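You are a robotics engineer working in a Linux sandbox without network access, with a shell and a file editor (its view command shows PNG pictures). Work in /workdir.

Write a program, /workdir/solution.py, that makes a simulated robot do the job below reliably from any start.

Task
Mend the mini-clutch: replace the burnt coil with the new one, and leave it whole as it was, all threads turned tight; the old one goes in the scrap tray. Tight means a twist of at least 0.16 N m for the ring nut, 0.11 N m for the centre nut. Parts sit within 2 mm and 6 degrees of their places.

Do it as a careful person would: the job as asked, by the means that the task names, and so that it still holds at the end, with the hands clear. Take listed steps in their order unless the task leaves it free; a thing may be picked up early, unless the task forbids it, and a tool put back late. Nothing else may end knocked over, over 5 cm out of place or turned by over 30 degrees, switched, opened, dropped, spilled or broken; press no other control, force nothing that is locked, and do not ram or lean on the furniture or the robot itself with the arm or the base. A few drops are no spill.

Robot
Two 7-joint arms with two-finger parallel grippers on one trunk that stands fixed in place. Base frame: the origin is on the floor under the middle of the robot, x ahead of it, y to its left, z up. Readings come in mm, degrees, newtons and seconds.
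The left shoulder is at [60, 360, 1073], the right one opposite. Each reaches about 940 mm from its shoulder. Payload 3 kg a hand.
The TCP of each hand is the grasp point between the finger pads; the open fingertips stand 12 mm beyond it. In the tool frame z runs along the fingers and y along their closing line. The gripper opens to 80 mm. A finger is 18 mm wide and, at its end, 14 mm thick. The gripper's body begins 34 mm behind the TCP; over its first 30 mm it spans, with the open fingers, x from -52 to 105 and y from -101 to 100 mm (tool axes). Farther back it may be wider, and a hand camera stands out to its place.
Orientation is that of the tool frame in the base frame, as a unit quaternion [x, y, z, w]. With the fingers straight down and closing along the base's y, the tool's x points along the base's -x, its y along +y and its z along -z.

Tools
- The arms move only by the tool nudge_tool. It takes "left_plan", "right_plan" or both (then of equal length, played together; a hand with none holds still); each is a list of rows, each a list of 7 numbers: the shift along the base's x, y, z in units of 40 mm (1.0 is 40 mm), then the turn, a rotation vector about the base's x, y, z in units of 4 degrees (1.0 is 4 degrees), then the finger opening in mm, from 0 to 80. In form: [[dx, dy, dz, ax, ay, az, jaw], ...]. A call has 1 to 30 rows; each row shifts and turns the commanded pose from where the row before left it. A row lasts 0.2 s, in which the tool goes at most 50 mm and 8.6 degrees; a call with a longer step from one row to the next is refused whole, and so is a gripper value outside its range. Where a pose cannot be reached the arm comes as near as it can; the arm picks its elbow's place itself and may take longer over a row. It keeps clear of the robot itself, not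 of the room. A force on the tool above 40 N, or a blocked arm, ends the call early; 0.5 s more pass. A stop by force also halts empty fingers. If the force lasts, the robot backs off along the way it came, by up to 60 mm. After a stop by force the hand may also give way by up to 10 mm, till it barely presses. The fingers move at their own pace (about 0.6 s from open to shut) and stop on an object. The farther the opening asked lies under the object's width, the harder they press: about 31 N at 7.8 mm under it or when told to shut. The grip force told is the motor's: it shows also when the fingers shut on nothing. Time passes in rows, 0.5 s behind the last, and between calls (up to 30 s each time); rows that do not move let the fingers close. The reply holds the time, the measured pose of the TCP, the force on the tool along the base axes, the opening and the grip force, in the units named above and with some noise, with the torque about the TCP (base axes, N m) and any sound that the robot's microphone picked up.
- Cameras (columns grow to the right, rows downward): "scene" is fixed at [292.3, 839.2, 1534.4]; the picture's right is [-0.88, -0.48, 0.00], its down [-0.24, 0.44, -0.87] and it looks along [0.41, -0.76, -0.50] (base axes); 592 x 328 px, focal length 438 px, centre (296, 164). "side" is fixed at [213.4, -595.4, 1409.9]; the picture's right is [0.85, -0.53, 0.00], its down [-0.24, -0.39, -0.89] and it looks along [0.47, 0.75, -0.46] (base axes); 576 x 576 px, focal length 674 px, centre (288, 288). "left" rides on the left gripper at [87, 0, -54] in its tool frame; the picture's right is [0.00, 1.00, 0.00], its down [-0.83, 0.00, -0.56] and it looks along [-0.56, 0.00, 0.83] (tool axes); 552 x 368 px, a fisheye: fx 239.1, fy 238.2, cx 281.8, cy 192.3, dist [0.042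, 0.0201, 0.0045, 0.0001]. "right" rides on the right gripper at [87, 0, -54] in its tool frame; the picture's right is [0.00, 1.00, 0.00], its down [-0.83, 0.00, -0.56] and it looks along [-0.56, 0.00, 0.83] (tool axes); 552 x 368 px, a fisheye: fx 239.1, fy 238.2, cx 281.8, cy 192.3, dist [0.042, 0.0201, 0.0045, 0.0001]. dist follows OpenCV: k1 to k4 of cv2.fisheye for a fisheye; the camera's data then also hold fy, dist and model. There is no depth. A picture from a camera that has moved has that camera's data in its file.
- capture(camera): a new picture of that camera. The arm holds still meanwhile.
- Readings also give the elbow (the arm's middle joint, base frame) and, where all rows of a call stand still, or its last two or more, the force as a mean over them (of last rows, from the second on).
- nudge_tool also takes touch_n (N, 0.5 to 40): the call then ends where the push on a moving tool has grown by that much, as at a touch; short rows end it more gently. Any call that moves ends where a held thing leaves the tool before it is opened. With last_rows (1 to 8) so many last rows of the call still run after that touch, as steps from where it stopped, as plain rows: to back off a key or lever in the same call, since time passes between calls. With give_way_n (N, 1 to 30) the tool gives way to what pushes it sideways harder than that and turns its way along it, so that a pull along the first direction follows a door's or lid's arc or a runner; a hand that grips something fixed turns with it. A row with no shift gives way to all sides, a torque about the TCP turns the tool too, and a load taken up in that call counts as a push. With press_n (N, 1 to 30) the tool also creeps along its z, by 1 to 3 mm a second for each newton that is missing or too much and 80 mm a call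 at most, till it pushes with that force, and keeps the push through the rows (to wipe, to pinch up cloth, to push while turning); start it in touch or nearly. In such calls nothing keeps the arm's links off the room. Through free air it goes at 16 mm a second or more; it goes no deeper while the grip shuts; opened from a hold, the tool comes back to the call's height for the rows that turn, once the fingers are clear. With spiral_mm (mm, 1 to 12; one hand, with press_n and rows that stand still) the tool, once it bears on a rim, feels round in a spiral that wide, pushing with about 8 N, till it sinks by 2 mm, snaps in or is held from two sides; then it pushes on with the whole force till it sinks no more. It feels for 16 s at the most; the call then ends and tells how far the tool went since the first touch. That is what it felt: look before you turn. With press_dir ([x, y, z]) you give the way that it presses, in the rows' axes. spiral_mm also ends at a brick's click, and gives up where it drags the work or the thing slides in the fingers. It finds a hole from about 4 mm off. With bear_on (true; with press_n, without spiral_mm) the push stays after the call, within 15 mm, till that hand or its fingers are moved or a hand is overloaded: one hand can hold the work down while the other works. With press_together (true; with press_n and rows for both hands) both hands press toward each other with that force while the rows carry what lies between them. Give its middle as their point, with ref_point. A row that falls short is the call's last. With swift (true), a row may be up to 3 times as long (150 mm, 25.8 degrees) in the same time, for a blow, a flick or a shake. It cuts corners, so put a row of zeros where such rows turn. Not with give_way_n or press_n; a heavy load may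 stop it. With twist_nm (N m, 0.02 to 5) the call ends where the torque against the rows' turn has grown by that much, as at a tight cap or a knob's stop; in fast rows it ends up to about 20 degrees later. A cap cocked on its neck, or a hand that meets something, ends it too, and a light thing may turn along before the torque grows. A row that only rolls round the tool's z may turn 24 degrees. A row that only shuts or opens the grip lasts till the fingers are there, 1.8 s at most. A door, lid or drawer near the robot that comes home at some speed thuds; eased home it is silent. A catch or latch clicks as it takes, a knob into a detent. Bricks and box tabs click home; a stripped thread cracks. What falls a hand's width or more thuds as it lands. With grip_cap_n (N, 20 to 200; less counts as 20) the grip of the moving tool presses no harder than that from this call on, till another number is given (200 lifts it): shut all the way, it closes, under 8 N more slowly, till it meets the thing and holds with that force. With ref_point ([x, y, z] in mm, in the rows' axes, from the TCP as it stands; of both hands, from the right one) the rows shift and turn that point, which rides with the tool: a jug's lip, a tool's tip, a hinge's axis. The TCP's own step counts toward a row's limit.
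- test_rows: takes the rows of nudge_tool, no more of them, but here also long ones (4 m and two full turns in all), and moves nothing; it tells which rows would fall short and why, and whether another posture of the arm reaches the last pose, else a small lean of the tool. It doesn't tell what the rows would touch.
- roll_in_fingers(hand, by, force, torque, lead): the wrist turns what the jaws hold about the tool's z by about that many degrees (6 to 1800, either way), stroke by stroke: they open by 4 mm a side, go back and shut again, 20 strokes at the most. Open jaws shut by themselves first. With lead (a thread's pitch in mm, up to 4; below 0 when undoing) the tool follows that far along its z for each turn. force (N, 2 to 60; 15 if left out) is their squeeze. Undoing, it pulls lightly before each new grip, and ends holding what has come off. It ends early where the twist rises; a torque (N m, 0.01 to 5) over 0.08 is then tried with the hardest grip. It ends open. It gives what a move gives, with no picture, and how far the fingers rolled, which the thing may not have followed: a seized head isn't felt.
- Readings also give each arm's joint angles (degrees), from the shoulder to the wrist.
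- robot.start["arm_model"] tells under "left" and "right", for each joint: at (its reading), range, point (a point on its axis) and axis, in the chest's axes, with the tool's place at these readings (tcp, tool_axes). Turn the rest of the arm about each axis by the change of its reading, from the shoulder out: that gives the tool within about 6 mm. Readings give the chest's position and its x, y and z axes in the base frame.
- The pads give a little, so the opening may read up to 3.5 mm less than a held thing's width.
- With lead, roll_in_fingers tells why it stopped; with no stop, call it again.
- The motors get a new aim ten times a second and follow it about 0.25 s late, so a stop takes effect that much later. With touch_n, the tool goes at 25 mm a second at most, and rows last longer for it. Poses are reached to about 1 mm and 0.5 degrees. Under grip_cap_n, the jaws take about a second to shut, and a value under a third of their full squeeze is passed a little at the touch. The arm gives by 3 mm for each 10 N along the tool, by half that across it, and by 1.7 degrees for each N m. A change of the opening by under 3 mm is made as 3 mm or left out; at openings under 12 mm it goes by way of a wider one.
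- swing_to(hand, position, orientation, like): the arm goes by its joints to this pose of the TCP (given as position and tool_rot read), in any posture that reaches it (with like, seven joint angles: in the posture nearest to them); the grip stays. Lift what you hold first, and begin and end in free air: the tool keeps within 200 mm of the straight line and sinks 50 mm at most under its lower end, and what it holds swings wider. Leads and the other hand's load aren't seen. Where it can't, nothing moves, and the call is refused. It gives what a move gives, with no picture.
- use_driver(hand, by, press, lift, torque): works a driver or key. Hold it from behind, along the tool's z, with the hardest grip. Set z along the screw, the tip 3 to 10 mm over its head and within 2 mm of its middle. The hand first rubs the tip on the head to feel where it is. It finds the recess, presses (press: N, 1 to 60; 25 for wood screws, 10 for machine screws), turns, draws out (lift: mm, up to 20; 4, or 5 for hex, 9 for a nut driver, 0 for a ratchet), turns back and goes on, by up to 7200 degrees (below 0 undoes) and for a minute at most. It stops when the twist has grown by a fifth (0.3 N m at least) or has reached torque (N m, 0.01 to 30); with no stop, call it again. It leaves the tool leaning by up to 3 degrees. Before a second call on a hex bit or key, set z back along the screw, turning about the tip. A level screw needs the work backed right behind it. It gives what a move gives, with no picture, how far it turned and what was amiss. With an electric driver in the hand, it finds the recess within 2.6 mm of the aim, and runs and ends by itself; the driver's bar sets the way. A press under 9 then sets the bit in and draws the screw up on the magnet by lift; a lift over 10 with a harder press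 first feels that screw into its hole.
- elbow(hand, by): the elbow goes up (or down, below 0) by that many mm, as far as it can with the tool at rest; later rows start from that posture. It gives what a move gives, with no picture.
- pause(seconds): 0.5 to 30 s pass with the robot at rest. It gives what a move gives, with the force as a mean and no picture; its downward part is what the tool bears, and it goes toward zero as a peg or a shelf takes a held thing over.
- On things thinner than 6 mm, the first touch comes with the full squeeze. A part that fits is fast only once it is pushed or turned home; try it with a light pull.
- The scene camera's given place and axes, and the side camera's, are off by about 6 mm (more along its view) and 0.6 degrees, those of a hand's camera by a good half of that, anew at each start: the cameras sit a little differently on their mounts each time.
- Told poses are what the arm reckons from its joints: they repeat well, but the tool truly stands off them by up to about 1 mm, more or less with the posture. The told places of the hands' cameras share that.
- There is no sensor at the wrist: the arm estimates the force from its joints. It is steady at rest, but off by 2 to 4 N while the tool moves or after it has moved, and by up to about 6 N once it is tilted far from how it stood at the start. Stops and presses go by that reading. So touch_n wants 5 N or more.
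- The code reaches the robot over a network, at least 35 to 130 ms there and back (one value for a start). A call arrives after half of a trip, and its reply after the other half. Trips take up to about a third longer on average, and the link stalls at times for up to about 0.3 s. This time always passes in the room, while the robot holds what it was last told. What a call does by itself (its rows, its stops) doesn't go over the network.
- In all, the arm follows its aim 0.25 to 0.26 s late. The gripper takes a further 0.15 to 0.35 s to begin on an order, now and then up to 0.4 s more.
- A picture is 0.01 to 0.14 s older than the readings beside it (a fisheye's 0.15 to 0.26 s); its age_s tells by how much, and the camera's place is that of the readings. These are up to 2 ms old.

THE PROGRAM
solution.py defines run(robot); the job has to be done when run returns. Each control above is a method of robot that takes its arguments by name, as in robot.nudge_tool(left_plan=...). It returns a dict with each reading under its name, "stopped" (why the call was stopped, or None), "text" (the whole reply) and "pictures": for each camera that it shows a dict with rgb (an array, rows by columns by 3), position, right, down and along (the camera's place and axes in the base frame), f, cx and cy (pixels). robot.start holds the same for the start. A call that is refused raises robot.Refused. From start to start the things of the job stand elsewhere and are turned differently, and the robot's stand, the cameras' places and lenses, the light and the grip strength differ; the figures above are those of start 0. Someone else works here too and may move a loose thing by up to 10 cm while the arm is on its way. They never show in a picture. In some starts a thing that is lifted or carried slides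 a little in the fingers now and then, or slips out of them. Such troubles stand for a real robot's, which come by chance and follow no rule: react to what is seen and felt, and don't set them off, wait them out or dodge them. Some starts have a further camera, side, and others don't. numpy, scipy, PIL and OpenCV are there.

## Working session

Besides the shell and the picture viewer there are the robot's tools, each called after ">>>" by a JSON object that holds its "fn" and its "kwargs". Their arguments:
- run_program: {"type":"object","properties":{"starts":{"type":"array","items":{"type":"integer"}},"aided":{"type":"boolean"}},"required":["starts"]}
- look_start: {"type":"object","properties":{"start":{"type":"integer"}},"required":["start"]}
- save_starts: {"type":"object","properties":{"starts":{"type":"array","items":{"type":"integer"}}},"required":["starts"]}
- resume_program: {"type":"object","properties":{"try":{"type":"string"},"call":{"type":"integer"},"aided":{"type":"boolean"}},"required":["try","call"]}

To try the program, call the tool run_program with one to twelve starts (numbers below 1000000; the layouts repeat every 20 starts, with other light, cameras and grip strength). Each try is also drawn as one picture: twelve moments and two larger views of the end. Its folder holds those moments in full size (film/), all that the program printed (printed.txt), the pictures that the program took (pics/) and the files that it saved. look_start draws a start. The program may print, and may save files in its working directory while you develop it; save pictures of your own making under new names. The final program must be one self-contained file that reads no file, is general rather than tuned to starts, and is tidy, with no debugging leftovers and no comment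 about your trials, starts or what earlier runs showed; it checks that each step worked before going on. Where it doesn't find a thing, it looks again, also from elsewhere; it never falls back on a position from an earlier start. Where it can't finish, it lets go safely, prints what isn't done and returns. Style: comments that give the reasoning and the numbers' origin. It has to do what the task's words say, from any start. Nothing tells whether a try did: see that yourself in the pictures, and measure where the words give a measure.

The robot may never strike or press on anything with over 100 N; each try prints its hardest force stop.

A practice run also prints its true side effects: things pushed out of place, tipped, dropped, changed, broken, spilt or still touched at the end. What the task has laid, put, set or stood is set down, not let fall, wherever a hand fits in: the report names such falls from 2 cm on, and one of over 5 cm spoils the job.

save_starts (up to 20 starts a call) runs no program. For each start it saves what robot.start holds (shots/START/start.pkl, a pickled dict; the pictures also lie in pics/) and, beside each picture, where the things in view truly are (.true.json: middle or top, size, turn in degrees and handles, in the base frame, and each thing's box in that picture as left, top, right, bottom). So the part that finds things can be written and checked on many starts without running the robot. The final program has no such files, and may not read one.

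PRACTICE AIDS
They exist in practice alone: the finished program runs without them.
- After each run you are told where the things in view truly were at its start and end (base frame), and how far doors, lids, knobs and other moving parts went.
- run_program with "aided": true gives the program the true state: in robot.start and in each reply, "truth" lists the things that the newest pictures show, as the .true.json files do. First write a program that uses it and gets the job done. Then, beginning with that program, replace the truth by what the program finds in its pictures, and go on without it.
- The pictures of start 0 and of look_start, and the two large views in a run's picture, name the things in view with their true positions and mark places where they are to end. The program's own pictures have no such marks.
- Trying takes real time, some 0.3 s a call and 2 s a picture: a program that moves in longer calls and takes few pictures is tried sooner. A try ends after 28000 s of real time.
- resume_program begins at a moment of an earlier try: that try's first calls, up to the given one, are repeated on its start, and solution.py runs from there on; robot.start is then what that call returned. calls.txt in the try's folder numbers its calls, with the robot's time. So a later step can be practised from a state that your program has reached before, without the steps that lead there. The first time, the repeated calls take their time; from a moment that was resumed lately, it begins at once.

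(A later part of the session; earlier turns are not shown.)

```bash
cd /workdir && ls && cat build.sh && wc -l src/* && cat src/a_motion.py src/b_view.py
```

```text
__pycache__
build.sh
dev
pics
runs
shots
solution.py
src
src_old1
src_old2
src_old3
src_old4
start0
#!/bin/bash
# build.sh dev|final
cd /workdir
if [ "$1" = final ]; then cat src/[a-f]_*.py > solution.py; else cat src/[a-f]_*.py src/z_dev.py $2 > solution.py; fi
python3 -m py_compile solution.py && wc -l solution.py
  213 src/a_motion.py
   84 src/b_view.py
   63 src/c_calib.py
  112 src/d_parts.py
  174 src/e_scene.py
  659 src/f_job.py
   88 src/z_dev.py
 1393 total
"""Replace the burnt coil of a small compressor clutch.

The left hand takes the stack apart (dust cap, centre nut, clutch plate, gap shim, ring nut, pulley) and
parks the parts. The right hand carries the burnt coil to the scrap tray and fits the new one. The left hand
then builds the stack up again and tightens both nuts.

The fits leave about a millimetre, which is less than the cameras' mounts are off. So each hand camera is first
calibrated on the table's grain, the shaft is found by touch, and each parked part is looked at once where it
was let go, which shows what error is left. Lengths are in mm, angles in degrees, forces in N.
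"""
import contextlib
import functools
import itertools
import math
from dataclasses import dataclass, replace

import cv2
import numpy as np
from scipy.ndimage import gaussian_filter1d, maximum_filter
from scipy.optimize import least_squares
from scipy.spatial.transform import Rotation

DOWN = Rotation.from_quat([0, 1, 0, 0])   # fingers straight down, closing along the base's y
TIP = 12.3                                # fingertips beyond the TCP
GIVE = 0.7                                # what the arm yields along the fingers, for each newton
HARDEST = 200                             # the grip cap that lifts the cap
SHAFT = 202                               # top of the shaft above the table
TRAVEL = 262                              # TCP above the table: the deepest load (38) clears the shaft by 22
UNDONE, DONE_UP = 85, -215                # a screwing stroke: five flats of a nut, within the last joint's range


class Trouble(Exception):
    """A step did not work."""


class Missed(Trouble):
    """A pick or a placing did not work, or the part slipped; it may be tried again."""


# ---------------------------------------------------------------- the arms

def attitude(yaw, lean=0.0):
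    """Tool orientation: fingers down, turned by yaw, then leaned so that the camera side rises."""
    return Rotation.from_euler("ZY", [yaw, lean], degrees=True) * DOWN


def heading(degrees):
    return np.array([math.cos(math.radians(degrees)), math.sin(math.radians(degrees))])


def turned(xy, degrees):
    return xy[0] * heading(degrees) + xy[1] * heading(degrees + 90)


class Hand:
    """One arm. to() queues rows and run() plays them; the aim is x, y, z, yaw, lean."""

    def __init__(self, robot, side):
        self.robot, self.side = robot, side
        self.sign = 1 if side == "left" else -1
        self.rows, self.jaw = [], 80.0
        self.mount = np.zeros(6)   # the camera's error, see View
        self.axis = None           # the compressor's shaft as this arm reckons it
        self.held = None           # the loose part in the jaws,
        self.ahead = 0.0           # how far its axis is from the TCP along heading(yaw),
        self.home_yaw = 0.0        # and the yaw at which it is turned as it was on the shaft
        self.note(robot.start)
        self.sync(turn=True)

    def note(self, reply):
        self.reply = reply
        self.pos = np.array(reply[self.side + "_position"], float)
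        self.rot = Rotation.from_quat(reply[self.side + "_tool_rot"])
        self.width = reply[self.side + "_grip_width"]
        self.twist = reply[self.side + "_wrist_torque"][2]
        yaw, self.lean, _ = (self.rot * DOWN.inv()).as_euler("ZYX", degrees=True)
        middle = -65 * self.sign   # middle of the last joint's range, as a yaw
        self.yaw = (yaw - middle + 180) % 360 - 180 + middle

    def sync(self, turn=False):
        """Count the next rows from where the tool is, not from where it was sent."""
        if turn:
            self.aim, self.aim_rot = np.array([*self.pos, self.yaw, self.lean]), self.rot
        self.aim[:3] = self.pos
        return self

    def to(self, xy=None, z=None, yaw=None, lean=None, jaw=None, step=35.0, turn=20.0):
        goal = self.aim.copy()
        for where, value in ((slice(0, 2), xy), (2, z), (3, yaw), (4, lean)):
            if value is not None:
                goal[where] = value
        if jaw is not None:
            self.jaw = float(min(jaw, 80))
        if (self.aim_rot * attitude(*self.aim[3:]).inv()).magnitude() > 1e-3:
            self._row(self.aim)
        start, way = self.aim, goal - self.aim
        if max(abs(start[4]), abs(goal[4])) > 1.5 or np.linalg.norm(way[:3]) > 1.6:
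            turn = min(turn, 8.0)   # only a pure roll may exceed 8.6 degrees a row
        # Downward no faster than 20 mm a row, so that the force stop would catch a bump in good time.
        count = math.ceil(max(1, np.linalg.norm(way[:3]) / step, -way[2] / 20, np.hypot(*way[3:]) / turn))
        for k in range(1, count + 1):
            self._row(start + way * k / count)
        return self

    def _row(self, aim):
        rot = attitude(*aim[3:])
        turn = (rot * self.aim_rot.inv()).as_rotvec(degrees=True)
        self.rows.append([*map(float, (aim[:3] - self.aim[:3]) / 40), *map(float, turn / 4), self.jaw])
        self.aim, self.aim_rot = aim, rot

    def by(self, dz, **how):
        return self.to(z=self.aim[2] + dz, **how)

    def wait(self, rows=1, jaw=None):
        if jaw is not None:
            self.jaw = float(min(jaw, 80))
        self.rows += [[0.0] * 6 + [self.jaw]] * rows
        return self

    def run(self, **options):
        """Play the queued rows. Returns False if a touch or a force ended them early."""
        rows, self.rows, stopped = self.rows, [], None
        while rows and not stopped:
            self.note(self.robot.nudge_tool(**{self.side + "_plan": rows[:30]}, **options))
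            rows, stopped = rows[30:], self.reply["stopped"]
        if stopped:
            self.sync(turn=True)
        if self.held and (self.width < self.held.width - 4 or "left the tool" in (stopped or "")):
            part, self.held = self.held, None
            raise Missed(f"the {part.name} slipped out of the fingers")
        return not stopped

    def go(self):
        """Play the queued rows as a move through free air."""
        if not self.run():
            raise Missed(f"the {self.side} arm was stopped on its way")

    def stray(self):
        """How far the tool is off its aim, a degree counting as a mm. The robot goes on from where it got to."""
        off = max(np.linalg.norm(self.pos - self.aim[:3]), math.degrees((self.rot * self.aim_rot.inv()).magnitude()))
        if off > 2.5:
            self.sync(turn=True)
        return off

    def arrive(self):
        """As go(), before a descent that is only safe at the very place."""
        goal = self.aim.copy()
        self.go()
        if self.stray() > 2.5:   # a pose on the way may have been out of reach
            self.to(goal[:2], *goal[2:]).go()
        if self.stray() > 7:
            raise Missed(f"the {self.side} arm falls short of its aim")

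    def settle(self, xy, z, yaw, lean=0.0):
        """Come down to a pose in short steps until one of them lands well: each adds up to 0.5 mm of error."""
        for above in (3.0, 1.5, 0.0, 0.5, 0.0):
            self.to(xy, z + above, yaw, lean, step=15).wait().go()
            off = np.linalg.norm(self.sync().pos[:2] - xy)
            if above < 2 and off < 0.3:
                break
        if off > 2 or abs(self.yaw - yaw) > 3:
            raise Missed(f"the {self.side} arm does not reach {np.round(xy)}")

    def feel_down(self, xy, z, push, step=3.0):
        """Sink toward z. Returns True if something bore before that.

        The force estimate wanders by up to 4 N, so a touch only counts once a second try gets no deeper."""
        yaw, lean = self.aim[3:]
        for _ in range(8):
            before = self.pos[2]
            if self.to(xy, z, yaw, lean, step=step).run(touch_n=push):
                return self.pos[2] > z + 1.6
            if before - self.pos[2] < 0.5:
                break
        return self.pos[2] > z + 1

    def press(self, force):
        """Bear down with this force on what lies just under the tool, then lift off. Returns the height reached."""
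        self.wait(14).run(press_n=force)
        reached = self.pos[2]
        if not self.sync().by(GIVE * force + 12, step=5).run():   # nothing is above the fingers, so try once more
            self.by(12, step=7).go()
        self.sync()
        return reached

    def shut(self, squeeze):
        self.wait(jaw=0).run(grip_cap_n=squeeze)

    def look(self):
        """A picture at rest; the extra row outlasts the arm's lag and the picture's age."""
        self.wait().go()
        self.stray()
        return View(self.robot.capture(camera=self.side)["pictures"][self.side], self.mount)

    def hides(self, view, point):
        """Whether a finger, some 25 pixels in radius, is in the line of sight to this point."""
        fingers = [[0, side * (self.width / 2 + 7), z] for side in (-1, 1) for z in (-25, -10, 5)]
        return np.linalg.norm(view.project(self.pos + self.rot.apply(fingers)) - view.project(point), axis=1).min() < 25


def tip_depth(lean):
    """How far the fingertips reach below the TCP; they are 18 mm wide, less their rounded corners."""
    return TIP * math.cos(math.radians(lean)) + 8 * abs(math.sin(math.radians(lean)))


def hand_points(opening):
    """Points that fill the hand, in the tool frame: fingers, their links, body, its lug, camera and wrist."""
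    jaw = min(opening, 80) / 2
    boxes = [(-9, 9, jaw, jaw + 14, -15, 12), (-9, 9, jaw, jaw + 26, -34, -15), (-17, 17, 0, 102, -105, -34),
             (-52, -17, 0, 16, -80, -46), (69, 110, 0, 25, -85, -50), (-44, 44, 0, 44, -200, -112)]
    half = [point for box in boxes for point in itertools.product(
        *(np.linspace(low, high, 2 + int((high - low) / 12)) for low, high in zip(box[::2], box[1::2])))]
    return np.concatenate([half, np.array(half) * [1, -1, 1]])


# ---------------------------------------------------------------- the cameras

def chroma(rgb):
    """Red and blue against green, as logarithms: these hardly change in a shadow."""
    level = np.log(rgb.astype(np.float32) + 6)
    return np.stack([level[..., 0] - level[..., 1], level[..., 2] - level[..., 1]], -1)


def grid(middle, half, step, z):
    """Points of a level square, indexed [along x, along y]."""
    line = np.arange(-half, half + step / 2, step)
    x, y = np.meshgrid(middle[0] + line, middle[1] + line, indexing="ij")
    return np.stack([x, y, np.full_like(x, z)], -1)


def at_height(xy, z):
    return np.concatenate([xy, np.full_like(xy[..., :1], z)], -1)


class View:
    """A picture of a hand camera. mount is that camera's error: shift and turn, in its own axes."""

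    def __init__(self, picture, mount):
        self.rgb = picture["rgb"].astype(np.float32)
        self.focal = np.array([picture["f"], picture["fy"]], float)
        self.middle = np.array([picture["cx"], picture["cy"]], float)
        self.bend = [*picture["dist"][::-1], 1.0]
        self.told_eye = np.array(picture["position"], float)
        self.told_axes = np.array([picture["right"], picture["down"], picture["along"]], float).T
        self.remount(mount)

    def remount(self, mount):
        self.eye = self.told_eye + self.told_axes @ mount[:3]
        self.axes = self.told_axes @ Rotation.from_rotvec(mount[3:6], degrees=True).as_matrix()

    def project(self, points):
        local = (points - self.eye) @ self.axes
        off = np.hypot(local[..., :1], local[..., 1:2]) + 1e-9
        angle = np.arctan2(off, local[..., 2:])
        return self.middle + self.focal * local[..., :2] / off * angle * np.polyval(self.bend, angle ** 2)

    def ray(self, pixels):
        flat = (pixels - self.middle) / self.focal
        angle = bent = np.linalg.norm(flat, axis=-1, keepdims=True) + 1e-9
        for _ in range(12):
            angle = bent / np.polyval(self.bend, angle ** 2)
        return np.concatenate([flat / bent * np.sin(angle), np.cos(angle)], -1) @ self.axes.T

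    def on_plane(self, pixels, z):
        ray = self.ray(pixels)
        return self.eye + ray * (z - self.eye[2]) / ray[..., 2:]

    def sample(self, image, points):
        """The image's values where these points appear; 0 outside the picture."""
        pixels = self.project(points).astype(np.float32)
        values = cv2.remap(image, pixels.reshape(-1, pixels.shape[-2], 2), None, cv2.INTER_LINEAR)
        return values.reshape(pixels.shape[:-1] + image.shape[2:])

    def wood(self):
        """The table's colour in this picture: the median of all that is bright and yellowish."""
        tint = chroma(self.rgb)
        woodlike = (abs(tint[..., 0] - 0.25) < 0.2) & (abs(tint[..., 1] + 0.5) < 0.38) & (self.rgb[..., 1] > 50)
        return np.median(self.rgb[woodlike], axis=0) if woodlike.any() else np.ones(3)

    def paint(self):
        """Masks of the paints, judged against the wood so that light and colour cast drop out.

        Against wood, steel and black read (-0.2, 0.33), the cap (0.8, 0.3), blue paint (-1, 0.8) and the tray
        (0.5, -0.3), brass (-0.1, -0.05); the limits lie halfway. Black and steel share one mask, since glare turns black white."""
        rgb = cv2.GaussianBlur(self.rgb, (0, 0), 0.6)
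        red, blue = np.moveaxis(chroma(rgb) - chroma(self.wood), -1, 0)
        light = rgb[..., 1] / self.wood[1]
        wood = (np.hypot(red, blue) < 0.22) & (light > 0.45)
        orange = (red > 0.27) & (blue < 0)
        grey = (np.hypot(red + 0.2, blue - 0.35) < 0.3) & ~wood
        brass = (red + 0.6 * blue < -0.05) & (blue < 0.3)   # sheen on the wood can read so too
        masks = {"wood": wood, "orange": orange, "ground": wood | orange, "thing": ~(wood | orange),
                 "grey": grey, "white": grey & (light > 0.65), "warm": blue < 0.2, "brass": brass, "not brass": ~brass,
                 "red": (red > 0.5) & (blue > 0), "blue": (red < 0) & (blue > 0.55)}
        return {name: mask.astype(np.float32) for name, mask in masks.items()}
```

```bash
cd /workdir && cat src/c_calib.py src/d_parts.py
```

```text
def grain(view, points):
    """The table's grain at these points (1 mm apart), and where bare wood shows."""
    rgb = view.sample(view.rgb, points)
    usual = np.median(rgb.reshape(-1, 3), axis=0)
    wood = (np.linalg.norm(chroma(rgb) - chroma(usual), axis=-1) < 0.3) & (rgb[..., 1] > 0.55 * usual[1])
    wood = cv2.erode(wood.astype(np.uint8), np.ones((13, 13), np.uint8)) > 0
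    level = np.log(rgb.sum(-1) + 30)
    # Lines of the grain are 2 to 6 mm wide; gloss and shadows are much wider, noise is finer.
    return cv2.GaussianBlur(level, (0, 0), 1.0) - cv2.GaussianBlur(level, (0, 0), 3.5), wood


def match_grain(views, spot, table, reach):
    """Patches of grain seen in two views: (view, pixel, other view, pixel, weight matrix)."""
    points, half = grid(spot, 120, 1.0, table), 24
    maps = [grain(view, points) for view in views]
    middles = range(half + reach, len(points) - half - reach, 30)
    found = []
    for (a, (map_a, wood_a)), (b, (map_b, wood_b)) in itertools.combinations(zip(views, maps), 2):
        for i, j in itertools.product(middles, middles):
            patch = np.s_[i - half:i + half + 1, j - half:j + half + 1]
            if not (wood_a[patch].all() and wood_b[patch].all()):
                continue
            wide = half + reach
            score = cv2.matchTemplate(map_b[i - wide:i + wide + 1, j - wide:j + wide + 1], map_a[patch],
                                      cv2.TM_CCOEFF_NORMED)
            u, v = np.unravel_index(score.argmax(), score.shape)
            if score[u, v] < 0.6 or not (0 < u < 2 * reach and 0 < v < 2 * reach):
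                continue
            s = score[u - 1:u + 2, v - 1:v + 2].astype(float)
            mixed = (s[2, 2] + s[0, 0] - s[0, 2] - s[2, 0]) / 4
            sharp = -np.array([[s[2, 1] + s[0, 1] - 2 * s[1, 1], mixed], [mixed, s[1, 2] + s[1, 0] - 2 * s[1, 1]]])
            if np.linalg.eigvalsh(sharp)[0] < 0.004:
                continue
            shift = [u - reach, v - reach] + np.linalg.solve(sharp, [s[2, 1] - s[0, 1], s[1, 2] - s[1, 0]]) / 2
            # Straight grain says nothing along its own run: weigh by the peak's sharpness.
            found.append((views.index(a), a.project(points[i, j]), views.index(b),
                          b.project(points[i, j] + [*shift, 0]), np.linalg.cholesky(sharp / np.trace(sharp)).T))
    return found


def calibrate(views, spot, table):
    """The mount error and table height at which all views show the grain in the same place."""
    unknown = np.array([0.0] * 6 + [table])
    for reach in (16, 5, 3):
        found = match_grain(views, spot, unknown[6], reach)
        if len(found) < 20:
            return None
        first, first_pixels, second, second_pixels, weights = map(np.array, zip(*found))

        def misfit(guess):
            apart = np.zeros((len(found), 3))
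            for k, view in enumerate(views):
                view.remount(guess)
                apart[first == k] += view.on_plane(first_pixels[first == k], guess[6])
                apart[second == k] -= view.on_plane(second_pixels[second == k], guess[6])
            # The stated spread of the mount (3 mm, 0.35 degrees) steadies what the views leave open.
            return np.concatenate([np.einsum("nij,nj->ni", weights, apart[:, :2]).ravel(),
                                   0.3 * guess[:6] / [3, 3, 3, 0.35, 0.35, 0.35]])

        unknown = least_squares(misfit, unknown, loss="soft_l1", f_scale=0.3).x
    return unknown if np.median(np.abs(misfit(unknown))) < 0.5 else None


# ---------------------------------------------------------------- the parts, and finding them

@dataclass(frozen=True)
class Part:
    """Sizes are read off the parts, in calibrated pictures and with the jaws."""
    name: str
    seat: float         # underside above the table when fitted
    height: float
    radius: float
    width: float        # what the jaws read when they hold it
    grip: float         # TCP above its underside then: the tips stay 2 to 3 mm off whatever lies below
    colours: tuple      # rings (radius, height, paint) by which it is recognised
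    edges: tuple        # circles (radius, height, half that shows: 1 near, -1 far, 0 both)
    park: tuple = ()    # where it is best put aside, from the shaft: first off goes farthest, so none passes over another
    rest: float = 0     # underside above the table there
    yaw: float = 0      # of the hand there: near the one it has on the shaft
    touch: float = 0    # opening at which the fingertips land on its top
    pitch: float = 0    # of its thread, which has six turns
    squeeze: float = HARDEST
    lean: float = 0     # the coils sit so deep that the shaft has to pass beside the gripper's body
    plug: str = ""      # paint of a coil's plug
    # The least likeness and edge strength. Parts score 0.55 and more, the border of anything large 0.25 and 0.3.
    least: tuple = (0.35, 0.45)

    @property
    def ahead(self):
        """From its axis to the TCP, along heading(yaw): leaning fingers take it with their ends."""
        return TIP * math.sin(math.radians(self.lean))


CAP = Part("dust cap", 187, 18, 12.5, 24.2, 14.5, park=(-135, 300), touch=4,
           colours=((6, 17, "red"), (8, 2, "red"), (25, 9, "ground")),
           edges=((12.5, 0.25, 1), (12.2, 15, -1)))
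NUT = Part("centre nut", 186, 10, 8.5, 12.5, 16, park=(-140, 230), yaw=60, pitch=1.25, squeeze=30,
           least=(0.45, 0.5),   # corners of other grey things pass for so small a part more easily
           colours=((4.5, 9, "grey"), (16, 5, "ground")),
           edges=((3.75, 8.8, 0), (7.7, 1, 1), (6.7, 10, -1)))
PLATE = Part("clutch plate", 160, 26, 44, 57.8, 24, park=(-42, 308), touch=42,
             colours=((18, 26, "grey"), (38, 3, "grey"), (56, 10, "ground")),
             edges=((44, 2, 1), (29, 22, -1)))
SHIM = Part("gap shim", 180, 2, 17.5, 34, 10.3, rest=16, touch=14, squeeze=20,   # it is put aside on a peg
            colours=((11, 1.5, "brass"), (2, 5, "grey"), (32, -12, "ground")),
            edges=((17.5, 1, 0), (17.75, -15.5, 1)))
FALLEN = replace(SHIM, rest=0, grip=TIP - 1, touch=0,   # the shim flat on the table: the tips have to bear on the wood
                 least=(0.5, 0.33),   # brass on wood has faint edges
                 colours=((11, 2, "brass"), (2, 0, "wood"), (25, 0, "not brass")),
                 edges=((17.5, 2, 0), (5.7, 1, 0)))
RING = Part("ring nut", 168, 9, 21, 41, 14.8, park=(-88, 165), yaw=60, touch=33, pitch=1.5,
            colours=((17.5, 5, "thing"), (7, 4, "ground"), (29, 4, "ground")),
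            edges=((20.6, 0.5, 1), (20.6, 8.7, -1), (14.4, 8, 1), (14.4, 0.25, -1)))
PULLEY = Part("pulley", 135, 33, 48, 50.8, 38, park=(10, 195), touch=36,
              colours=((21, 32, "thing"), (42, 24, "thing"), (62, 12, "ground")),
              edges=((15.25, 31.75, 0), (17.6, 31.75, 0), (21.25, 31.6, 0)))
BURNT = Part("burnt coil", 130, 24, 36.5, 72.5, 20.2, park=(-100, -400), yaw=200, touch=54, lean=32, plug="thing",
             least=(0.45, 0.33),   # black on the tray's orange has faint edges
             colours=((31.5, 24, "thing"), (21, 12, "thing"), (47, 12, "ground")),
             edges=((36.5, 24, 0),))
COIL = Part("new coil", 130, 24, 36.5, 72.5, 20.2, park=(40, -220), yaw=200, touch=54, lean=32, plug="white",
            colours=((31.5, 24, "thing"), (20, 14, "warm"), (47, 12, "ground")),
            edges=((27.5, 24, 0), (35, 24, 0), (15.25, 16, 0)))
PEG = Part("shim's peg", 0, 21, 18, 18.9, 18.5,
           colours=((14, 3, "blue"), (30, 4, "ground")),
           edges=((17.75, 0.5, 1), (9, 16, 0)))
STACK = (CAP, NUT, PLATE, SHIM, RING, PULLEY)   # from the top down
KEYED = (PLATE, COIL)                           # these show how they are turned; the others are round
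NOSE = ((13.75, 178, 0), (36.25, 153.25, 0))    # circles round the shaft once the pulley is off
CAP_MIDDLE = 193                                # middle of the red patch that the fitted cap makes
# The compressor as upright cylinders (x, y, radius, height): body, plug bracket, two ears, two ports.
BODY = ((0, 0, 50, 205), (-58, 0, 22, 152), (0, 64, 19, 90), (0, -64, 19, 90), (55, 25, 14, 45), (55, -25, 14, 45))


def forms(part):
    """How a part can lie when it is off the shaft."""
    return (SHIM, FALLEN) if part is SHIM else (part,)


def fit_edges(view, edges, xy, z):
    """Where, within 6 mm of xy, these circles lie best on the picture's edges, and how strong those are."""
    toward = math.degrees(math.atan2(*(view.eye[:2] - xy)[::-1]))
    outward = np.array([heading(toward + angle) for angle in range(0, 360, 6)])
    shown = [outward[outward @ outward[0] * half >= -0.01] for _, _, half in edges]
    rim = np.concatenate([at_height(radius * out, z + height) for out, (radius, height, _) in zip(shown, edges)])
    pixel = at_height(np.concatenate(shown), 0) * np.linalg.norm(view.eye - [*xy, z]) / view.focal[0]
    for reach, step in ((6, 0.75), (1, 0.1)):
        places = grid(xy, reach, step, 0).reshape(-1, 1, 3)
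        change = view.sample(view.rgb, places + rim + pixel) - view.sample(view.rgb, places + rim - pixel)
        strength = np.sqrt(np.linalg.norm(change, axis=-1) / view.wood[1]).mean(-1)   # the root tames glints
        xy = places[strength.argmax(), 0, :2]
    return xy, strength.max()


def find_part(view, part, around, reach, z, possible=lambda xy: True):
    """Axis of the part, lying at height z within reach of a place, and where that is possible."""
    step, likeness = 2.0, 1.0
    for radius, height, paint in part.colours:
        rim = math.ceil(radius / step) + 1
        cells = np.arange(-rim, rim + 1) * step
        ring = np.clip(1 - abs(np.hypot(cells[:, None], cells) - radius) / step, 0, 1)
        flat = view.sample(view.paint[paint], grid(around, reach + rim * step, step, z + height))
        likeness = likeness * cv2.filter2D(flat, -1, ring / ring.sum())[rim:-rim, rim:-rim]
    likeness = cv2.GaussianBlur(likeness, (0, 0), 1.0)
    places = grid(around, reach, step, z)[..., :2]
    likely = (likeness == maximum_filter(likeness, 9)) & (likeness > part.least[0])
    candidates = [(fit, place) for fit, place in zip(likeness[likely], places[likely]) if possible(place)]
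    best, most = None, 0.0
    for fit, place in sorted(candidates, key=lambda pair: -pair[0])[:8]:
        xy, strength = fit_edges(view, part.edges, place, z)
        if strength > part.least[1] and fit * strength > most:
            best, most = xy, fit * strength
    return best
```

```bash
cd /workdir && cat src/e_scene.py
```

```text
def blobs(mask, least):
    """Outlines of the patches of a mask that cover at least so many pixels."""
    outlines, _ = cv2.findContours(mask.astype(np.uint8), cv2.RETR_EXTERNAL, cv2.CHAIN_APPROX_NONE)
    return [outline[:, 0].astype(np.float32) for outline in outlines if cv2.contourArea(outline) >= least]


def find_cap(views):
    """Middle of the fitted dust cap, from two views: a red spot of its size above the blue base plate."""
    spots = [[(view, view.ray((blob.min(0) + blob.max(0)) / 2), math.sqrt(cv2.contourArea(blob)) / view.focal[0])
              for blob in blobs(view.paint["red"], 20)] for view in views]
    best, most = None, 0.1
    for first, second in itertools.combinations(spots, 2):
        for (a, ray_a, size_a), (b, ray_b, size_b) in itertools.product(first, second):
            if ray_a @ ray_b > math.cos(math.radians(15)):
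                continue
            far_a, far_b = np.linalg.lstsq(np.stack([ray_a, -ray_b], 1), b.eye - a.eye, rcond=None)[0]
            ends = np.array([a.eye + far_a * ray_a, b.eye + far_b * ray_b])
            # The mounts' errors let the rays miss each other by about a centimetre.
            if np.linalg.norm(ends[0] - ends[1]) > 20 or not all(17 < s < 30 for s in (far_a * size_a, far_b * size_b)):
                continue
            middle = ends.mean(0)
            base = grid(middle, 80, 8, middle[2] - CAP_MIDDLE + 6)
            blue = min(view.sample(view.paint["blue"], base).mean() for view in (a, b))
            if blue > most:
                best, most = middle, blue
    return best


def base_heading(views, axis, table):
    """How the compressor is turned: the direction in which the outline of its base plate lines up."""
    rims = []
    for view in views:
        beside_wood = cv2.dilate(view.paint["wood"], np.ones((7, 7), np.uint8))
        outline = np.concatenate(blobs(view.paint["blue"], 50) or [np.zeros((1, 2))])
        rim = view.on_plane(outline[beside_wood[tuple(outline.astype(int).T[::-1])] > 0], table + 4)[:, :2] - axis
        rims.append(rim[np.linalg.norm(rim, axis=1) < 120])

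    def lined_up(angle):
        across = [rim @ heading(angle + side) for rim in rims for side in (0, 90)]
        return sum(np.exp(-(offsets[:, None] - offsets) ** 2 / 2).sum() for offsets in across)

    rough = max(range(-44, 45, 2), key=lined_up)
    return max(rough + np.arange(-2, 2, 0.2), key=lined_up)


def find_tray(view, table):
    """Middle of the orange tray, if the whole of its rim (135 by 170 mm, 30 high) is in the picture."""
    for blob in blobs(view.paint["orange"], 500):
        middle, sides, _ = cv2.minAreaRect(view.on_plane(blob, table + 30)[:, :2].astype(np.float32))
        if np.abs(np.sort(sides) - [135, 170]).max() < 16:
            return np.array(middle)
    return None


def plug_heading(view, coil, xy, z, among):
    """Direction from a coil's axis to its plug, whose top is 14 mm square, 59.5 out and 18.5 up."""
    def share(image, angles, sideways):
        points = [[xy + turned((out, side), angle) for out in (55, 58, 61, 64) for side in sideways] for angle in angles]
        return view.sample(image, at_height(np.array(points), z + 18.5)).mean(1)

    fit = share(view.paint[coil.plug], among, (-5, 0, 5)) - share(view.paint[coil.plug], among, (-17, 17))
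    if fit.max() < 0.45:
        return None
    angles, blue = among[fit.argmax()] + np.arange(-10, 10, 0.2), view.rgb[..., 2].copy()
    return angles[(share(blue, angles, (-6, 6)) - share(blue, angles, (-8, 8))).argmax()]


def springs(view, xy, z):
    """The pattern of the clutch plate's three leaf springs, one column a degree, from the half facing the camera."""
    out = np.array([heading(angle) for angle in range(360)])
    flange = at_height(xy + np.arange(32, 42, 0.6)[:, None, None] * out, z + 5)
    level = np.log(view.sample(view.rgb, flange).sum(-1) + 60)
    fine = gaussian_filter1d(level, 1, mode="wrap") - gaussian_filter1d(level, 4, mode="wrap")
    return (fine * (out @ (view.eye[:2] - xy) > 0)).reshape(-1, 3, 120).sum(1)


def turn_between(before, after):
    """By how many degrees the plate has turned between two such patterns."""
    return max(range(-60, 60), key=lambda turn: (np.roll(before, turn, axis=1) * after).sum())


def posture(view, part, xy, z):
    """The cap or the centre nut from straight above: its middle, the directions that its axis may have if it
    lies on its side (the likelier first), and whether it shows the cap's dark hollow."""
    patches = blobs(view.sample(view.paint[part.colours[0][2]], grid(xy, 25, 0.5, z + 0.8 * part.height)) > 0.5, 100)
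    if not patches:
        raise Missed(f"the {part.name} has been moved")
    nearest = min(patches, key=lambda patch: np.linalg.norm(patch.mean(0) - 50))
    middle, sides, angle = cv2.minAreaRect(nearest[:, ::-1] / 2)
    middle = xy - 25 + middle
    # On its side it looks about 2 mm longer than it is high; on its end, at least 4.5 mm wider than that.
    axes = [angle + 90 * k for k in np.argsort(abs(np.array(sides) - part.height - 2)) if min(sides) < part.height + 3.3]
    rings = [[middle + radius * heading(angle) for angle in range(0, 360, 15)] for radius in (5, 10.7)]
    inside, rim = view.sample(view.rgb, at_height(np.array(rings), z + part.height))[..., 0].mean(1)
    return middle, axes, part is CAP and inside < 0.8 * rim   # the hollow reads 0.5 of the rim, the top 1.2


def gaps(points, things):
    """How far each point is beside, and how far above, each of the cylinders (x, y, radius, height) near by."""
    things = things[np.linalg.norm(things[:, :2] - points[:, :2].mean(0), axis=1) < 250]
    return np.linalg.norm(points[:, None, :2] - things[:, :2], axis=-1) - things[:, 2], points[:, None, 2] - things[:, 3]


class Bench:
    """A map of the table in 5 mm cells: what has been seen bare, and what is the low tray."""

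    def __init__(self, middle, table):
        self.cells = grid(middle, 600, 5, table)
        self.bare = np.zeros(self.cells.shape[:2], bool)
        self.tray = self.bare.copy()

    def add(self, view):
        for known, paint in ((self.bare, "wood"), (self.tray, "orange")):
            seen = (view.sample(view.paint[paint], self.cells) > 0.5).astype(np.uint8)
            known |= cv2.morphologyEx(seen, cv2.MORPH_OPEN, np.ones((5, 5), np.uint8)) > 0

    def distance(self, xy):
        return np.linalg.norm(self.cells[..., :2] - xy, axis=-1)

    def was_free(self, xy, radius):
        """Whether a part can have come to lie here: the ground under it, and right round its middle, was empty."""
        empty, distance = self.bare | self.tray, self.distance(xy)
        return all(empty[distance < far].sum() > share * (distance < far).sum()
                   for far, share in ((0.7 * radius, 0.4), (14, 0.75)))

    def strike_out(self, view, xy, radius):
        """Forget the cells round xy that this view does not show bare. Returns True if there were some."""
        covered = (self.distance(xy) < radius) & (view.sample(view.paint["wood"], self.cells) < 0.1)
        if covered.sum() > 3:
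            self.bare &= ~covered
        return covered.sum() > 3

    def tray_floor(self):
        """The tray less its rim."""
        return cv2.erode((self.tray & ~self.bare).astype(np.uint8), np.ones((5, 5), np.uint8)) > 0

    def room(self, free, taken):
        """For each cell, how far it is from what is not free and from the cylinders (x, y, radius, height)."""
        room = 5 * cv2.distanceTransform(free.astype(np.uint8), cv2.DIST_L2, 5)
        for x, y, size, _ in taken:
            room = np.minimum(room, self.distance([x, y]) - size)
        return room

    def free_place(self, wish, radius, margin, taken):
        """The place nearest to the wish with that much bare wood round it, giving up margin where it must."""
        room = self.room(self.bare, taken)
        cost = self.distance(wish) + 10 * np.maximum(radius + margin - room, 0)
        best = np.unravel_index(cost.argmin(), cost.shape)
        if room[best] < radius:
            raise Trouble("there is no room on the table")
        return self.cells[best][:2]

    def way_out(self, xy, radius, taken, shunned):
        """The room that a part has at xy, and the best straight way, up to 80 mm long, to 35 mm more than it needs."""
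        free = self.bare | self.tray_floor()
        ways = np.array([[far * heading(angle) for far in range(0, 81, 5)] for angle in range(0, 360, 15)])
        cells = np.clip(np.round((xy + ways - self.cells[0, 0, :2]) / 5).astype(int), 0, len(free) - 1)
        room, wanted = (self.room(free, things)[cells[..., 0], cells[..., 1]] for things in (taken, shunned))
        # A way ends where the room shrinks, by more than a cell, to less than the part needs.
        clear = np.logical_and.accumulate(room > np.minimum(np.maximum.accumulate(room, axis=1), radius) - 4, axis=1)
        gain = np.where(clear, np.minimum(wanted, radius + 35) - 0.2 * np.linalg.norm(ways, axis=-1), -np.inf)
        return room[0, 0], ways.reshape(-1, 2)[gain.argmax()]

    def clutter(self):
        """All else on the table as cylinders (x, y, radius, height), rising inward like the leaflet's stand."""
        stretches = blobs(self.bare | self.tray, 0)   # the largest is the table; the floor can look like wood
        outline = cv2.convexHull(max(stretches, key=cv2.contourArea).astype(np.int32))
        table = cv2.fillConvexPoly(np.zeros(self.bare.shape, np.uint8), outline, 1)
        covered = (cv2.erode(table, np.ones((5, 5), np.uint8)) > 0) & ~self.bare & ~self.tray_floor()
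        covered[::2] = covered[:, ::2] = False
        depth = 5 * cv2.distanceTransform((~(self.bare | self.tray)).astype(np.uint8), cv2.DIST_L2, 5)[covered]
        return np.column_stack([self.cells[covered][:, :2], np.full(len(depth), 8), np.minimum(30 + 1.5 * depth, 250)])
```

```bash
cd /workdir && sed -n 1,340p src/f_job.py
```

```text
# ---------------------------------------------------------------- the job

# Offsets (along the jaws' faces, across them, turn) tried when a part does not go on. The jaws centre a part
# across their faces, so the first is the likelier error. A step is 1.1 mm, within the tightest fit of +-0.7.
SHIFTS = sorted(((1.1 * along, 1.1 * across, 0) for along in range(-3, 4) for across in range(-2, 3)),
                key=lambda shift: math.hypot(shift[0], 1.7 * shift[1]))[:21]
TURNS = (1.5, -1.5, 3, -3, 4.5, -4.5, 6, -6)
TIP_FROM, TIP_TO = -27, 47   # leans at which the camera, and the lug opposite, still clear the table by 7 mm


class Job:
    def __init__(self, robot):
        self.robot = robot
        self.left, self.right = Hand(robot, "left"), Hand(robot, "right")
        self.axis = self.table = self.turn = None   # the shaft, the table's height, the compressor's yaw
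        self.bench = self.peg = self.tray = self.springs = None
        self.trail = []    # where a part was missed, and then found, since the last good grip
        self.tried = []    # and how the hand has come at it: place, yaw, lean
        self.lying = {}    # part on the table or the peg -> its axis
        self.facing = {}   # part -> how far it is turned from its fitted state
        self.raised = {}   # part on the shaft -> how far it stands above its seat
        self.bias = {}     # part -> what the camera gets wrong about it from near by, in the hand's axes

    def steps(self):
        def carrying(hand, part, put):
            return functools.partial(self.carry, hand, part, put)

        return [("find the compressor", self.survey),
                ("calibrate the cameras", self.calibrate),
                ("measure the compressor", self.measure),
                ("find the shim's peg", self.find_peg),
                *((f"take off the {part.name}", functools.partial(self.take_off, part)) for part in STACK),
                ("clear the left hand", functools.partial(self.stand_aside, self.left)),
                ("find the scrap tray", self.find_tray),
                ("find the new coil", self.find_coil),
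                ("put the burnt coil in the scrap tray", carrying(self.right, BURNT, self.scrap)),
                ("fit the new coil", carrying(self.right, COIL, self.fit)),
                ("clear the right hand", functools.partial(self.stand_aside, self.right)),
                *((f"fit the {part.name}", carrying(self.left, part, self.fit)) for part in STACK[::-1]),
                ("clear the left hand", functools.partial(self.stand_aside, self.left))]

    # ---- moving about

    def travel(self, hand, xy, yaw, lean=0.0):
        """Queue a move to above xy: first up, then across."""
        height = self.table + TRAVEL
        return hand.to(z=max(hand.aim[2], height)).to(xy, max(hand.aim[2], height), yaw, lean).to(z=height)

    def ferry(self, hand, xy, yaw):
        """Queue a move of the held part to above xy, no higher than need be, so that a fall would be short."""
        part, things = hand.held, self.things(hand.held)
        rim = np.array([[*(part.radius * heading(angle)), -part.grip] for angle in range(0, 360, 30)])
        goal = xy - hand.ahead * heading(yaw)
        stops = np.linspace([*hand.aim[:2], hand.aim[3]], [*goal, yaw], 2 + int(np.linalg.norm(goal - hand.aim[:2]) / 35))
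        heights = []
        for *place, turn in stops:
            points = np.concatenate([attitude(turn, part.lean).apply(hand_points(part.width)), rim])
            beside, above = gaps(points + [*place, 0], things)
            # 50 mm pass over any loose thing; 35 mm to the side cover one leg of the way, and a coil's plug.
            heights.append(max(part.grip + 50, 10 - above[beside < 35].min(initial=0)))
        heights = np.minimum(np.maximum.accumulate(heights), np.maximum.accumulate(heights[::-1])[::-1])   # no dips
        for (*place, turn), height in zip(stops[1:], np.maximum(heights[:-1], heights[1:])):
            if abs(self.table + height - hand.aim[2]) > 1:
                hand.to(z=self.table + height)
            hand.to(place, yaw=turn)
        return hand

    def stand_aside(self, hand):
        self.travel(hand, self.axis + [-160, 360 * hand.sign], hand.aim[3], hand.aim[4]).by(30).go()

    def unwind(self, hand):
        """Where the upper arm passes the vertical, the shoulder may wind round, which costs reach. Swing it back."""
        joints = hand.reply[hand.side + "_joint angles"]
        if abs(joints[0]) > 75:   # unwound, it needs 45 degrees at most for this table
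            self.stand_aside(hand)
            hand.by(60).go()      # the swing may sink by 50 mm
            with contextlib.suppress(self.robot.Refused):
                hand.note(self.robot.swing_to(hand=hand.side, position=hand.pos.tolist(),
                                              orientation=hand.rot.as_quat().tolist(), like=[0, 0, 0, *joints[3:]]))
            hand.sync(turn=True)

    def over_shaft(self, hand, part):
        """Queue a move to above the shaft, turned to take this part: a coil's plug comes 30 degrees off the middle."""
        yaw = self.turn + 210 if part.lean else 0
        return self.travel(hand, hand.axis + part.ahead * heading(yaw), yaw, part.lean)

    def look_at_shaft(self, hand, part):
        return self.over_shaft(hand.wait(jaw=80), part).to(z=self.table + SHAFT + 33).look()

    def look_around(self, hand, middle, yaw, lean, find):
        """Look from above the middle, then from places round it, until find(view) gives something."""
        for ahead, aside in ((0, 0), (0, 90), (-70, 0), (0, -90), (50, 0), (-70, 200)):
            view = self.travel(hand, middle + [ahead, aside * hand.sign], yaw, lean).look()
            if not hand.held:
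                self.bench.add(view)
            found = find(view)
            if found is not None:
                return found
        return None

    def taken(self, but):
        """The known things on the table, but for one part, as upright cylinders (x, y, radius, height)."""
        things = self.lying if but is SHIM else {PEG: self.peg, **self.lying}
        return [(*xy, part.radius, part.rest + part.height) for part, xy in things.items() if part is not but]

    def things(self, but):
        """All that stands on the table, but for one part, as such cylinders."""
        clutter = self.bench.clutter()
        clutter[np.linalg.norm(clutter[:, :2] - self.axis, axis=1) < 120, 3] = 8   # the base plate
        for xy, radius in ((self.peg, PEG.radius + 15), (self.lying.get(but, self.peg), but.radius + 25)):
            clutter = clutter[np.linalg.norm(clutter[:, :2] - xy, axis=1) > radius]
        return np.array([*clutter, *((*(self.axis + turned(body, self.turn)), *body[2:]) for body in BODY),
                         *self.taken(but)])

    def shunned(self, part):
        """Where this part should not lie. 120 mm round the shaft keeps the gripper off the compressor's ears."""
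        return [(*self.axis, 120, 0), *self.taken(part)]

    def yaws_for(self, part):
        """The yaws at which the hand can take a part from the table, each with its cost in mm of room."""
        if not part.lean > 0:
            return {yaw: 0.02 * abs(yaw - part.yaw) for yaw in range(-180, 76, 15)}
        # A plug has to stay between the fingers; the new coil's on the camera's side, as it has to go on the shaft.
        plug, period = self.turn + 180 + self.facing[part], 360 if part is COIL else 180
        offs = {yaw: (yaw - plug + 10) % period - 10 for yaw in range(130, 261, 5)}
        # The right arm reaches far only at yaws of 180 to 230.
        return {yaw: 0.05 * abs(off - 30) + max(abs(yaw - 205) - 25, 0) for yaw, off in offs.items() if off <= 55}

    def approach(self, hand, part, yaws, leans, ahead, up, opening):
        """Choose a yaw and lean at which the hand has room, with its TCP so far ahead of a lying part and up from
        the table, and come down by feel to 40 mm above that pose. Returns the yaw."""
        xy, things, points = self.lying[part], self.things(part), hand_points(opening)
        room = {(yaw, lean): np.maximum(*gaps(attitude(yaw, lean).apply(points) + [*(xy + ahead * heading(yaw)), up],
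                                              things)).min(initial=15) for yaw in yaws for lean in leans}
        poses = [pose for pose in room if room[pose] > -8]   # the map draws things too large by about that much
        if not poses:
            raise Missed(f"the hand has no room at the {part.name}")

        def worth(pose):
            failed = sum(np.linalg.norm(xy - place) < 10 and abs(pose[0] - yaw) < 25 and pose[1] == lean
                         for place, yaw, lean in self.tried)
            return room[pose] - yaws[pose[0]] - 0.1 * abs(pose[1]) - 10 * failed

        yaw, lean = max(poses, key=worth)
        self.tried.append((xy, yaw, lean))
        aim, z = xy + ahead * heading(yaw), self.table + up + 40
        self.travel(hand, aim, yaw, lean).wait(jaw=opening).go()
        hand.sync().feel_down(aim, z, 8, step=5)
        if np.linalg.norm(hand.sync().pos - [*aim, z]) > 8:
            raise Missed(f"the hand does not get to the {part.name}")
        return yaw

    # ---- getting to know the scene

    def survey(self):
        """Find the compressor to a centimetre, and the bare wood round it."""
        views = [View(self.robot.start["pictures"][hand.side], hand.mount) for hand in (self.left, self.right)]
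        for ahead, aside in ((480, 330), (600, 160), (None, None)):
            cap = find_cap(views)
            if cap is not None:
                break
            if ahead is None:
                raise Trouble("the compressor is not in sight")
            views += [hand.to([ahead, aside * hand.sign], 1330, 0, 0).look() for hand in (self.left, self.right)]
        self.axis, self.table = cap[:2], cap[2] - CAP_MIDDLE
        self.bench = Bench(self.axis, self.table)
        for view in views:
            self.bench.add(view)

    def calibrate(self):
        """Show each camera one patch of table from six sides. Turns part its shift from the table's, leans its height."""
        overviews = []
        for hand, wish in ((self.left, (-70, 250)), (self.right, (-100, -440))):
            for shift in (0, 50 * hand.sign):
                spot = self.bench.free_place(self.axis + wish + [0, shift], 80, 35, [(*self.axis, 100, 0)])
                self.travel(hand, spot, 0)
                views = [hand.to(spot, self.table + up, yaw * hand.sign, lean).wait().look() for yaw, lean, up in
                         ((75, 0, 130), (0, 0, 80), (0, -20, 140), (-90, 0, 130), (-180, 0, 80), (-180, 30, 100))]
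                tries = (calibrate(views, spot, self.table + off) for off in (0, 8, -8))
                found = next((result for result in tries if result is not None), None)
                if found is not None:
                    break
            else:
                raise Trouble(f"the {hand.side} camera does not make out the table's grain")
            hand.mount = found[:6]
            if hand is self.left:
                self.table = found[6]
            overviews.append(self.travel(hand, spot, hand.aim[3]).by(60).look())
        self.stand_aside(self.right)
        self.bench = Bench(self.axis, self.table)
        for view in overviews:
            self.bench.add(view)

    def measure(self):
        """The shaft's place and height by touch; the compressor's and the clutch plate's turn by sight."""
        hand, views = self.left, []
        for yaw in (-90, 0, -180, 80):
            views.append(self.travel(hand, self.axis, yaw).look())
            self.bench.add(views[-1])
            cap = find_cap(views)
            if cap is not None:
                break
        if cap is None or abs(cap[2] - CAP_MIDDLE - self.table) > 8:
            raise Trouble("the dust cap is not where it seemed to be")
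        self.axis = hand.axis = cap[:2]
        self.turn = base_heading(views, self.axis, self.table)
        error = self.top_of(hand, PLATE)
        if abs(error) > 5:
            raise Trouble("the clutch plate is not at its height")
        self.table += error
        self.axis = hand.axis = self.centre_on(CAP, self.axis, self.table + CAP.seat, (-90, 0))
        self.springs = springs(views[1], self.axis, self.table + PLATE.seat)

    def centre_on(self, thing, xy, z, yaws):
        """Grip a fixed round thing from two sides; the arm gives way, and so shows its middle to 0.3 mm."""
        hand, xy = self.left, xy.copy()
        for yaw in yaws:
            hand.to(z=z + thing.height + TIP + 8, jaw=thing.width + 16).to(xy, yaw=yaw).go()
            if hand.feel_down(xy, z + thing.grip, 7):
                raise Trouble(f"the fingers do not go round the {thing.name}")
            for _ in range(3):
                hand.sync().to(xy, z + thing.grip).shut(30)
                width, drawn = hand.width, (hand.pos[:2] - xy) @ heading(yaw + 90)
                hand.wait(jaw=thing.width + 16).go()
                if abs(width - thing.width) > 2.2:
                    raise Trouble(f"the jaws read {width} mm on the {thing.name}")
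                xy += drawn * heading(yaw + 90)
                if abs(drawn) < 0.6:
                    break
        return xy

    def top_of(self, hand, part, force=8):
        """Press the fingertips on a part on the shaft. Returns how much higher it stands than it should."""
        xy = hand.axis + part.ahead * heading(hand.aim[3])
        z = self.table + part.seat + part.height + tip_depth(part.lean)
        hand.to(z=max(hand.aim[2], z + 14), step=15).to(xy, lean=part.lean).wait(jaw=part.touch).arrive()
        if not hand.feel_down(xy, z + 8, 6) and hand.to(xy, z - 9, step=2).run(touch_n=6) and hand.pos[2] < z - 6:
            raise Missed(f"the {part.name} is not on the shaft")
        return hand.press(force) - z

    def find_peg(self):
        peg = self.look_around(self.left, self.axis + [-90, 60], 0, 0, lambda view: find_part(
            view, PEG, self.axis, 250, self.table, lambda xy: np.linalg.norm(xy - self.axis) > 110))
        if peg is None:
            raise Trouble("the peg is not in sight")
        # These two yaws keep the long side of the gripper away from the compressor.
        side = (math.degrees(math.atan2(*(self.axis - peg)[::-1])) + 90) % 180 - 90
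        self.travel(self.left, peg, side - 45)
        self.peg = self.centre_on(PEG, peg, self.table, (side - 45, side + 45))

    def find_tray(self):
        seen = self.bench.cells[self.bench.tray][:, :2]
        near = np.median(seen, axis=0) if len(seen) else self.axis + [0, -250]
        self.tray = self.look_around(self.right, near, BURNT.yaw, BURNT.lean, lambda view: find_tray(view, self.table))
        if self.tray is None:
            raise Trouble("the scrap tray is not in sight")

    def find_coil(self):
        """Find the new coil, and the shaft as the right arm and its camera see it."""
        hand = self.right
        if self.search(hand, COIL, self.axis + [20, -200]) is None:
            raise Trouble("the new coil is not in sight")
        hand.axis = self.axis
        axis, strength = fit_edges(self.look_at_shaft(hand, BURNT), NOSE, self.axis, self.table)
        if strength > 0.45 and np.linalg.norm(axis - self.axis) < 3:
            hand.axis = axis

    # ---- picking

    def carry(self, hand, part, put):
        """Pick the part and put it. After a miss or a slip, find out where it is and start again from there."""
        for misses in range(12):
            try:
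                if misses and hand.held is None:
                    self.trace(hand, part)
                self.unwind(hand)
                if hand.held is None:
                    lying = [form for form in forms(part) if form in self.lying]
                    if lying:
                        self.pick_from_table(hand, *lying)
                    else:
                        self.pick_from_shaft(hand, part, misses > 0)
                return put(hand, part)
            except Missed as miss:
                print(f"{miss}; trying again")
        raise Trouble(f"twelve tries with the {part.name} have failed")

    def search(self, hand, part, around):
        """Look for the part on the table till two views agree, and note where it lies. Returns its form, or None."""
        self.lying = {other: xy for other, xy in self.lying.items() if other not in forms(part)}
        sightings = []

        def possible(view, form, xy):
            if form is SHIM:
                return np.linalg.norm(xy - self.peg) < 10
            apart = all(np.linalg.norm(xy - thing[:2]) > thing[2] for thing in [(*self.axis, 75), *self.taken(form)])
            shown = not hand.hides(view, at_height(xy, self.table + form.height))
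            reached = (xy - self.axis)[1] * hand.sign > -100
            return (apart and shown and reached and self.visits(xy) < 4
                    and (form is COIL or self.bench.was_free(xy, form.radius)))

        def find(view):
            for form in forms(part):
                xy = find_part(view, form, around, 320, self.table + form.rest, functools.partial(possible, view, form))
                if xy is not None:
                    if any(np.linalg.norm(xy - other) < 10 for other in sightings) and self.note(view, form, xy):
                        return form
                    sightings.append(xy)
            return None

        return self.look_around(hand, around, part.yaw, part.lean, find)

    def visits(self, xy):
        """How often the part has been traced to this place in vain."""
        return sum(np.linalg.norm(xy - other) < 10 for other in self.trail[1:])

    def turn_of(self, view, part, xy, z, most=180):
        """How far the clutch plate or a coil is turned from its fitted state; None if the plug does not show."""
        if part is PLATE:
            return turn_between(self.springs, springs(view, xy, z))
        plug = plug_heading(view, part, xy, z, self.turn + 180 + np.arange(-most, most))
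        return None if plug is None else plug - 180 - self.turn

    def turn_on_shaft(self, hand, part):
        """The same on the shaft. From this side the plug stands out against its bracket, which else glares."""
        turn = self.turn_of(self.look_at_shaft(hand, part), part, hand.axis, self.table + part.seat + self.raised[part], 60)
        if turn is None:
            raise Missed(f"the plug of the {part.name} does not show")
        return turn

    def note(self, view, part, xy):
        """Note where a part lies and, if that shows, how it is turned. Returns False if the plug is hidden."""
        if part is PLATE or part.plug:
            turn = self.turn_of(view, part, xy, self.table)
            if turn is None:
                return False
            self.facing[part] = turn
        self.lying[part] = xy
```

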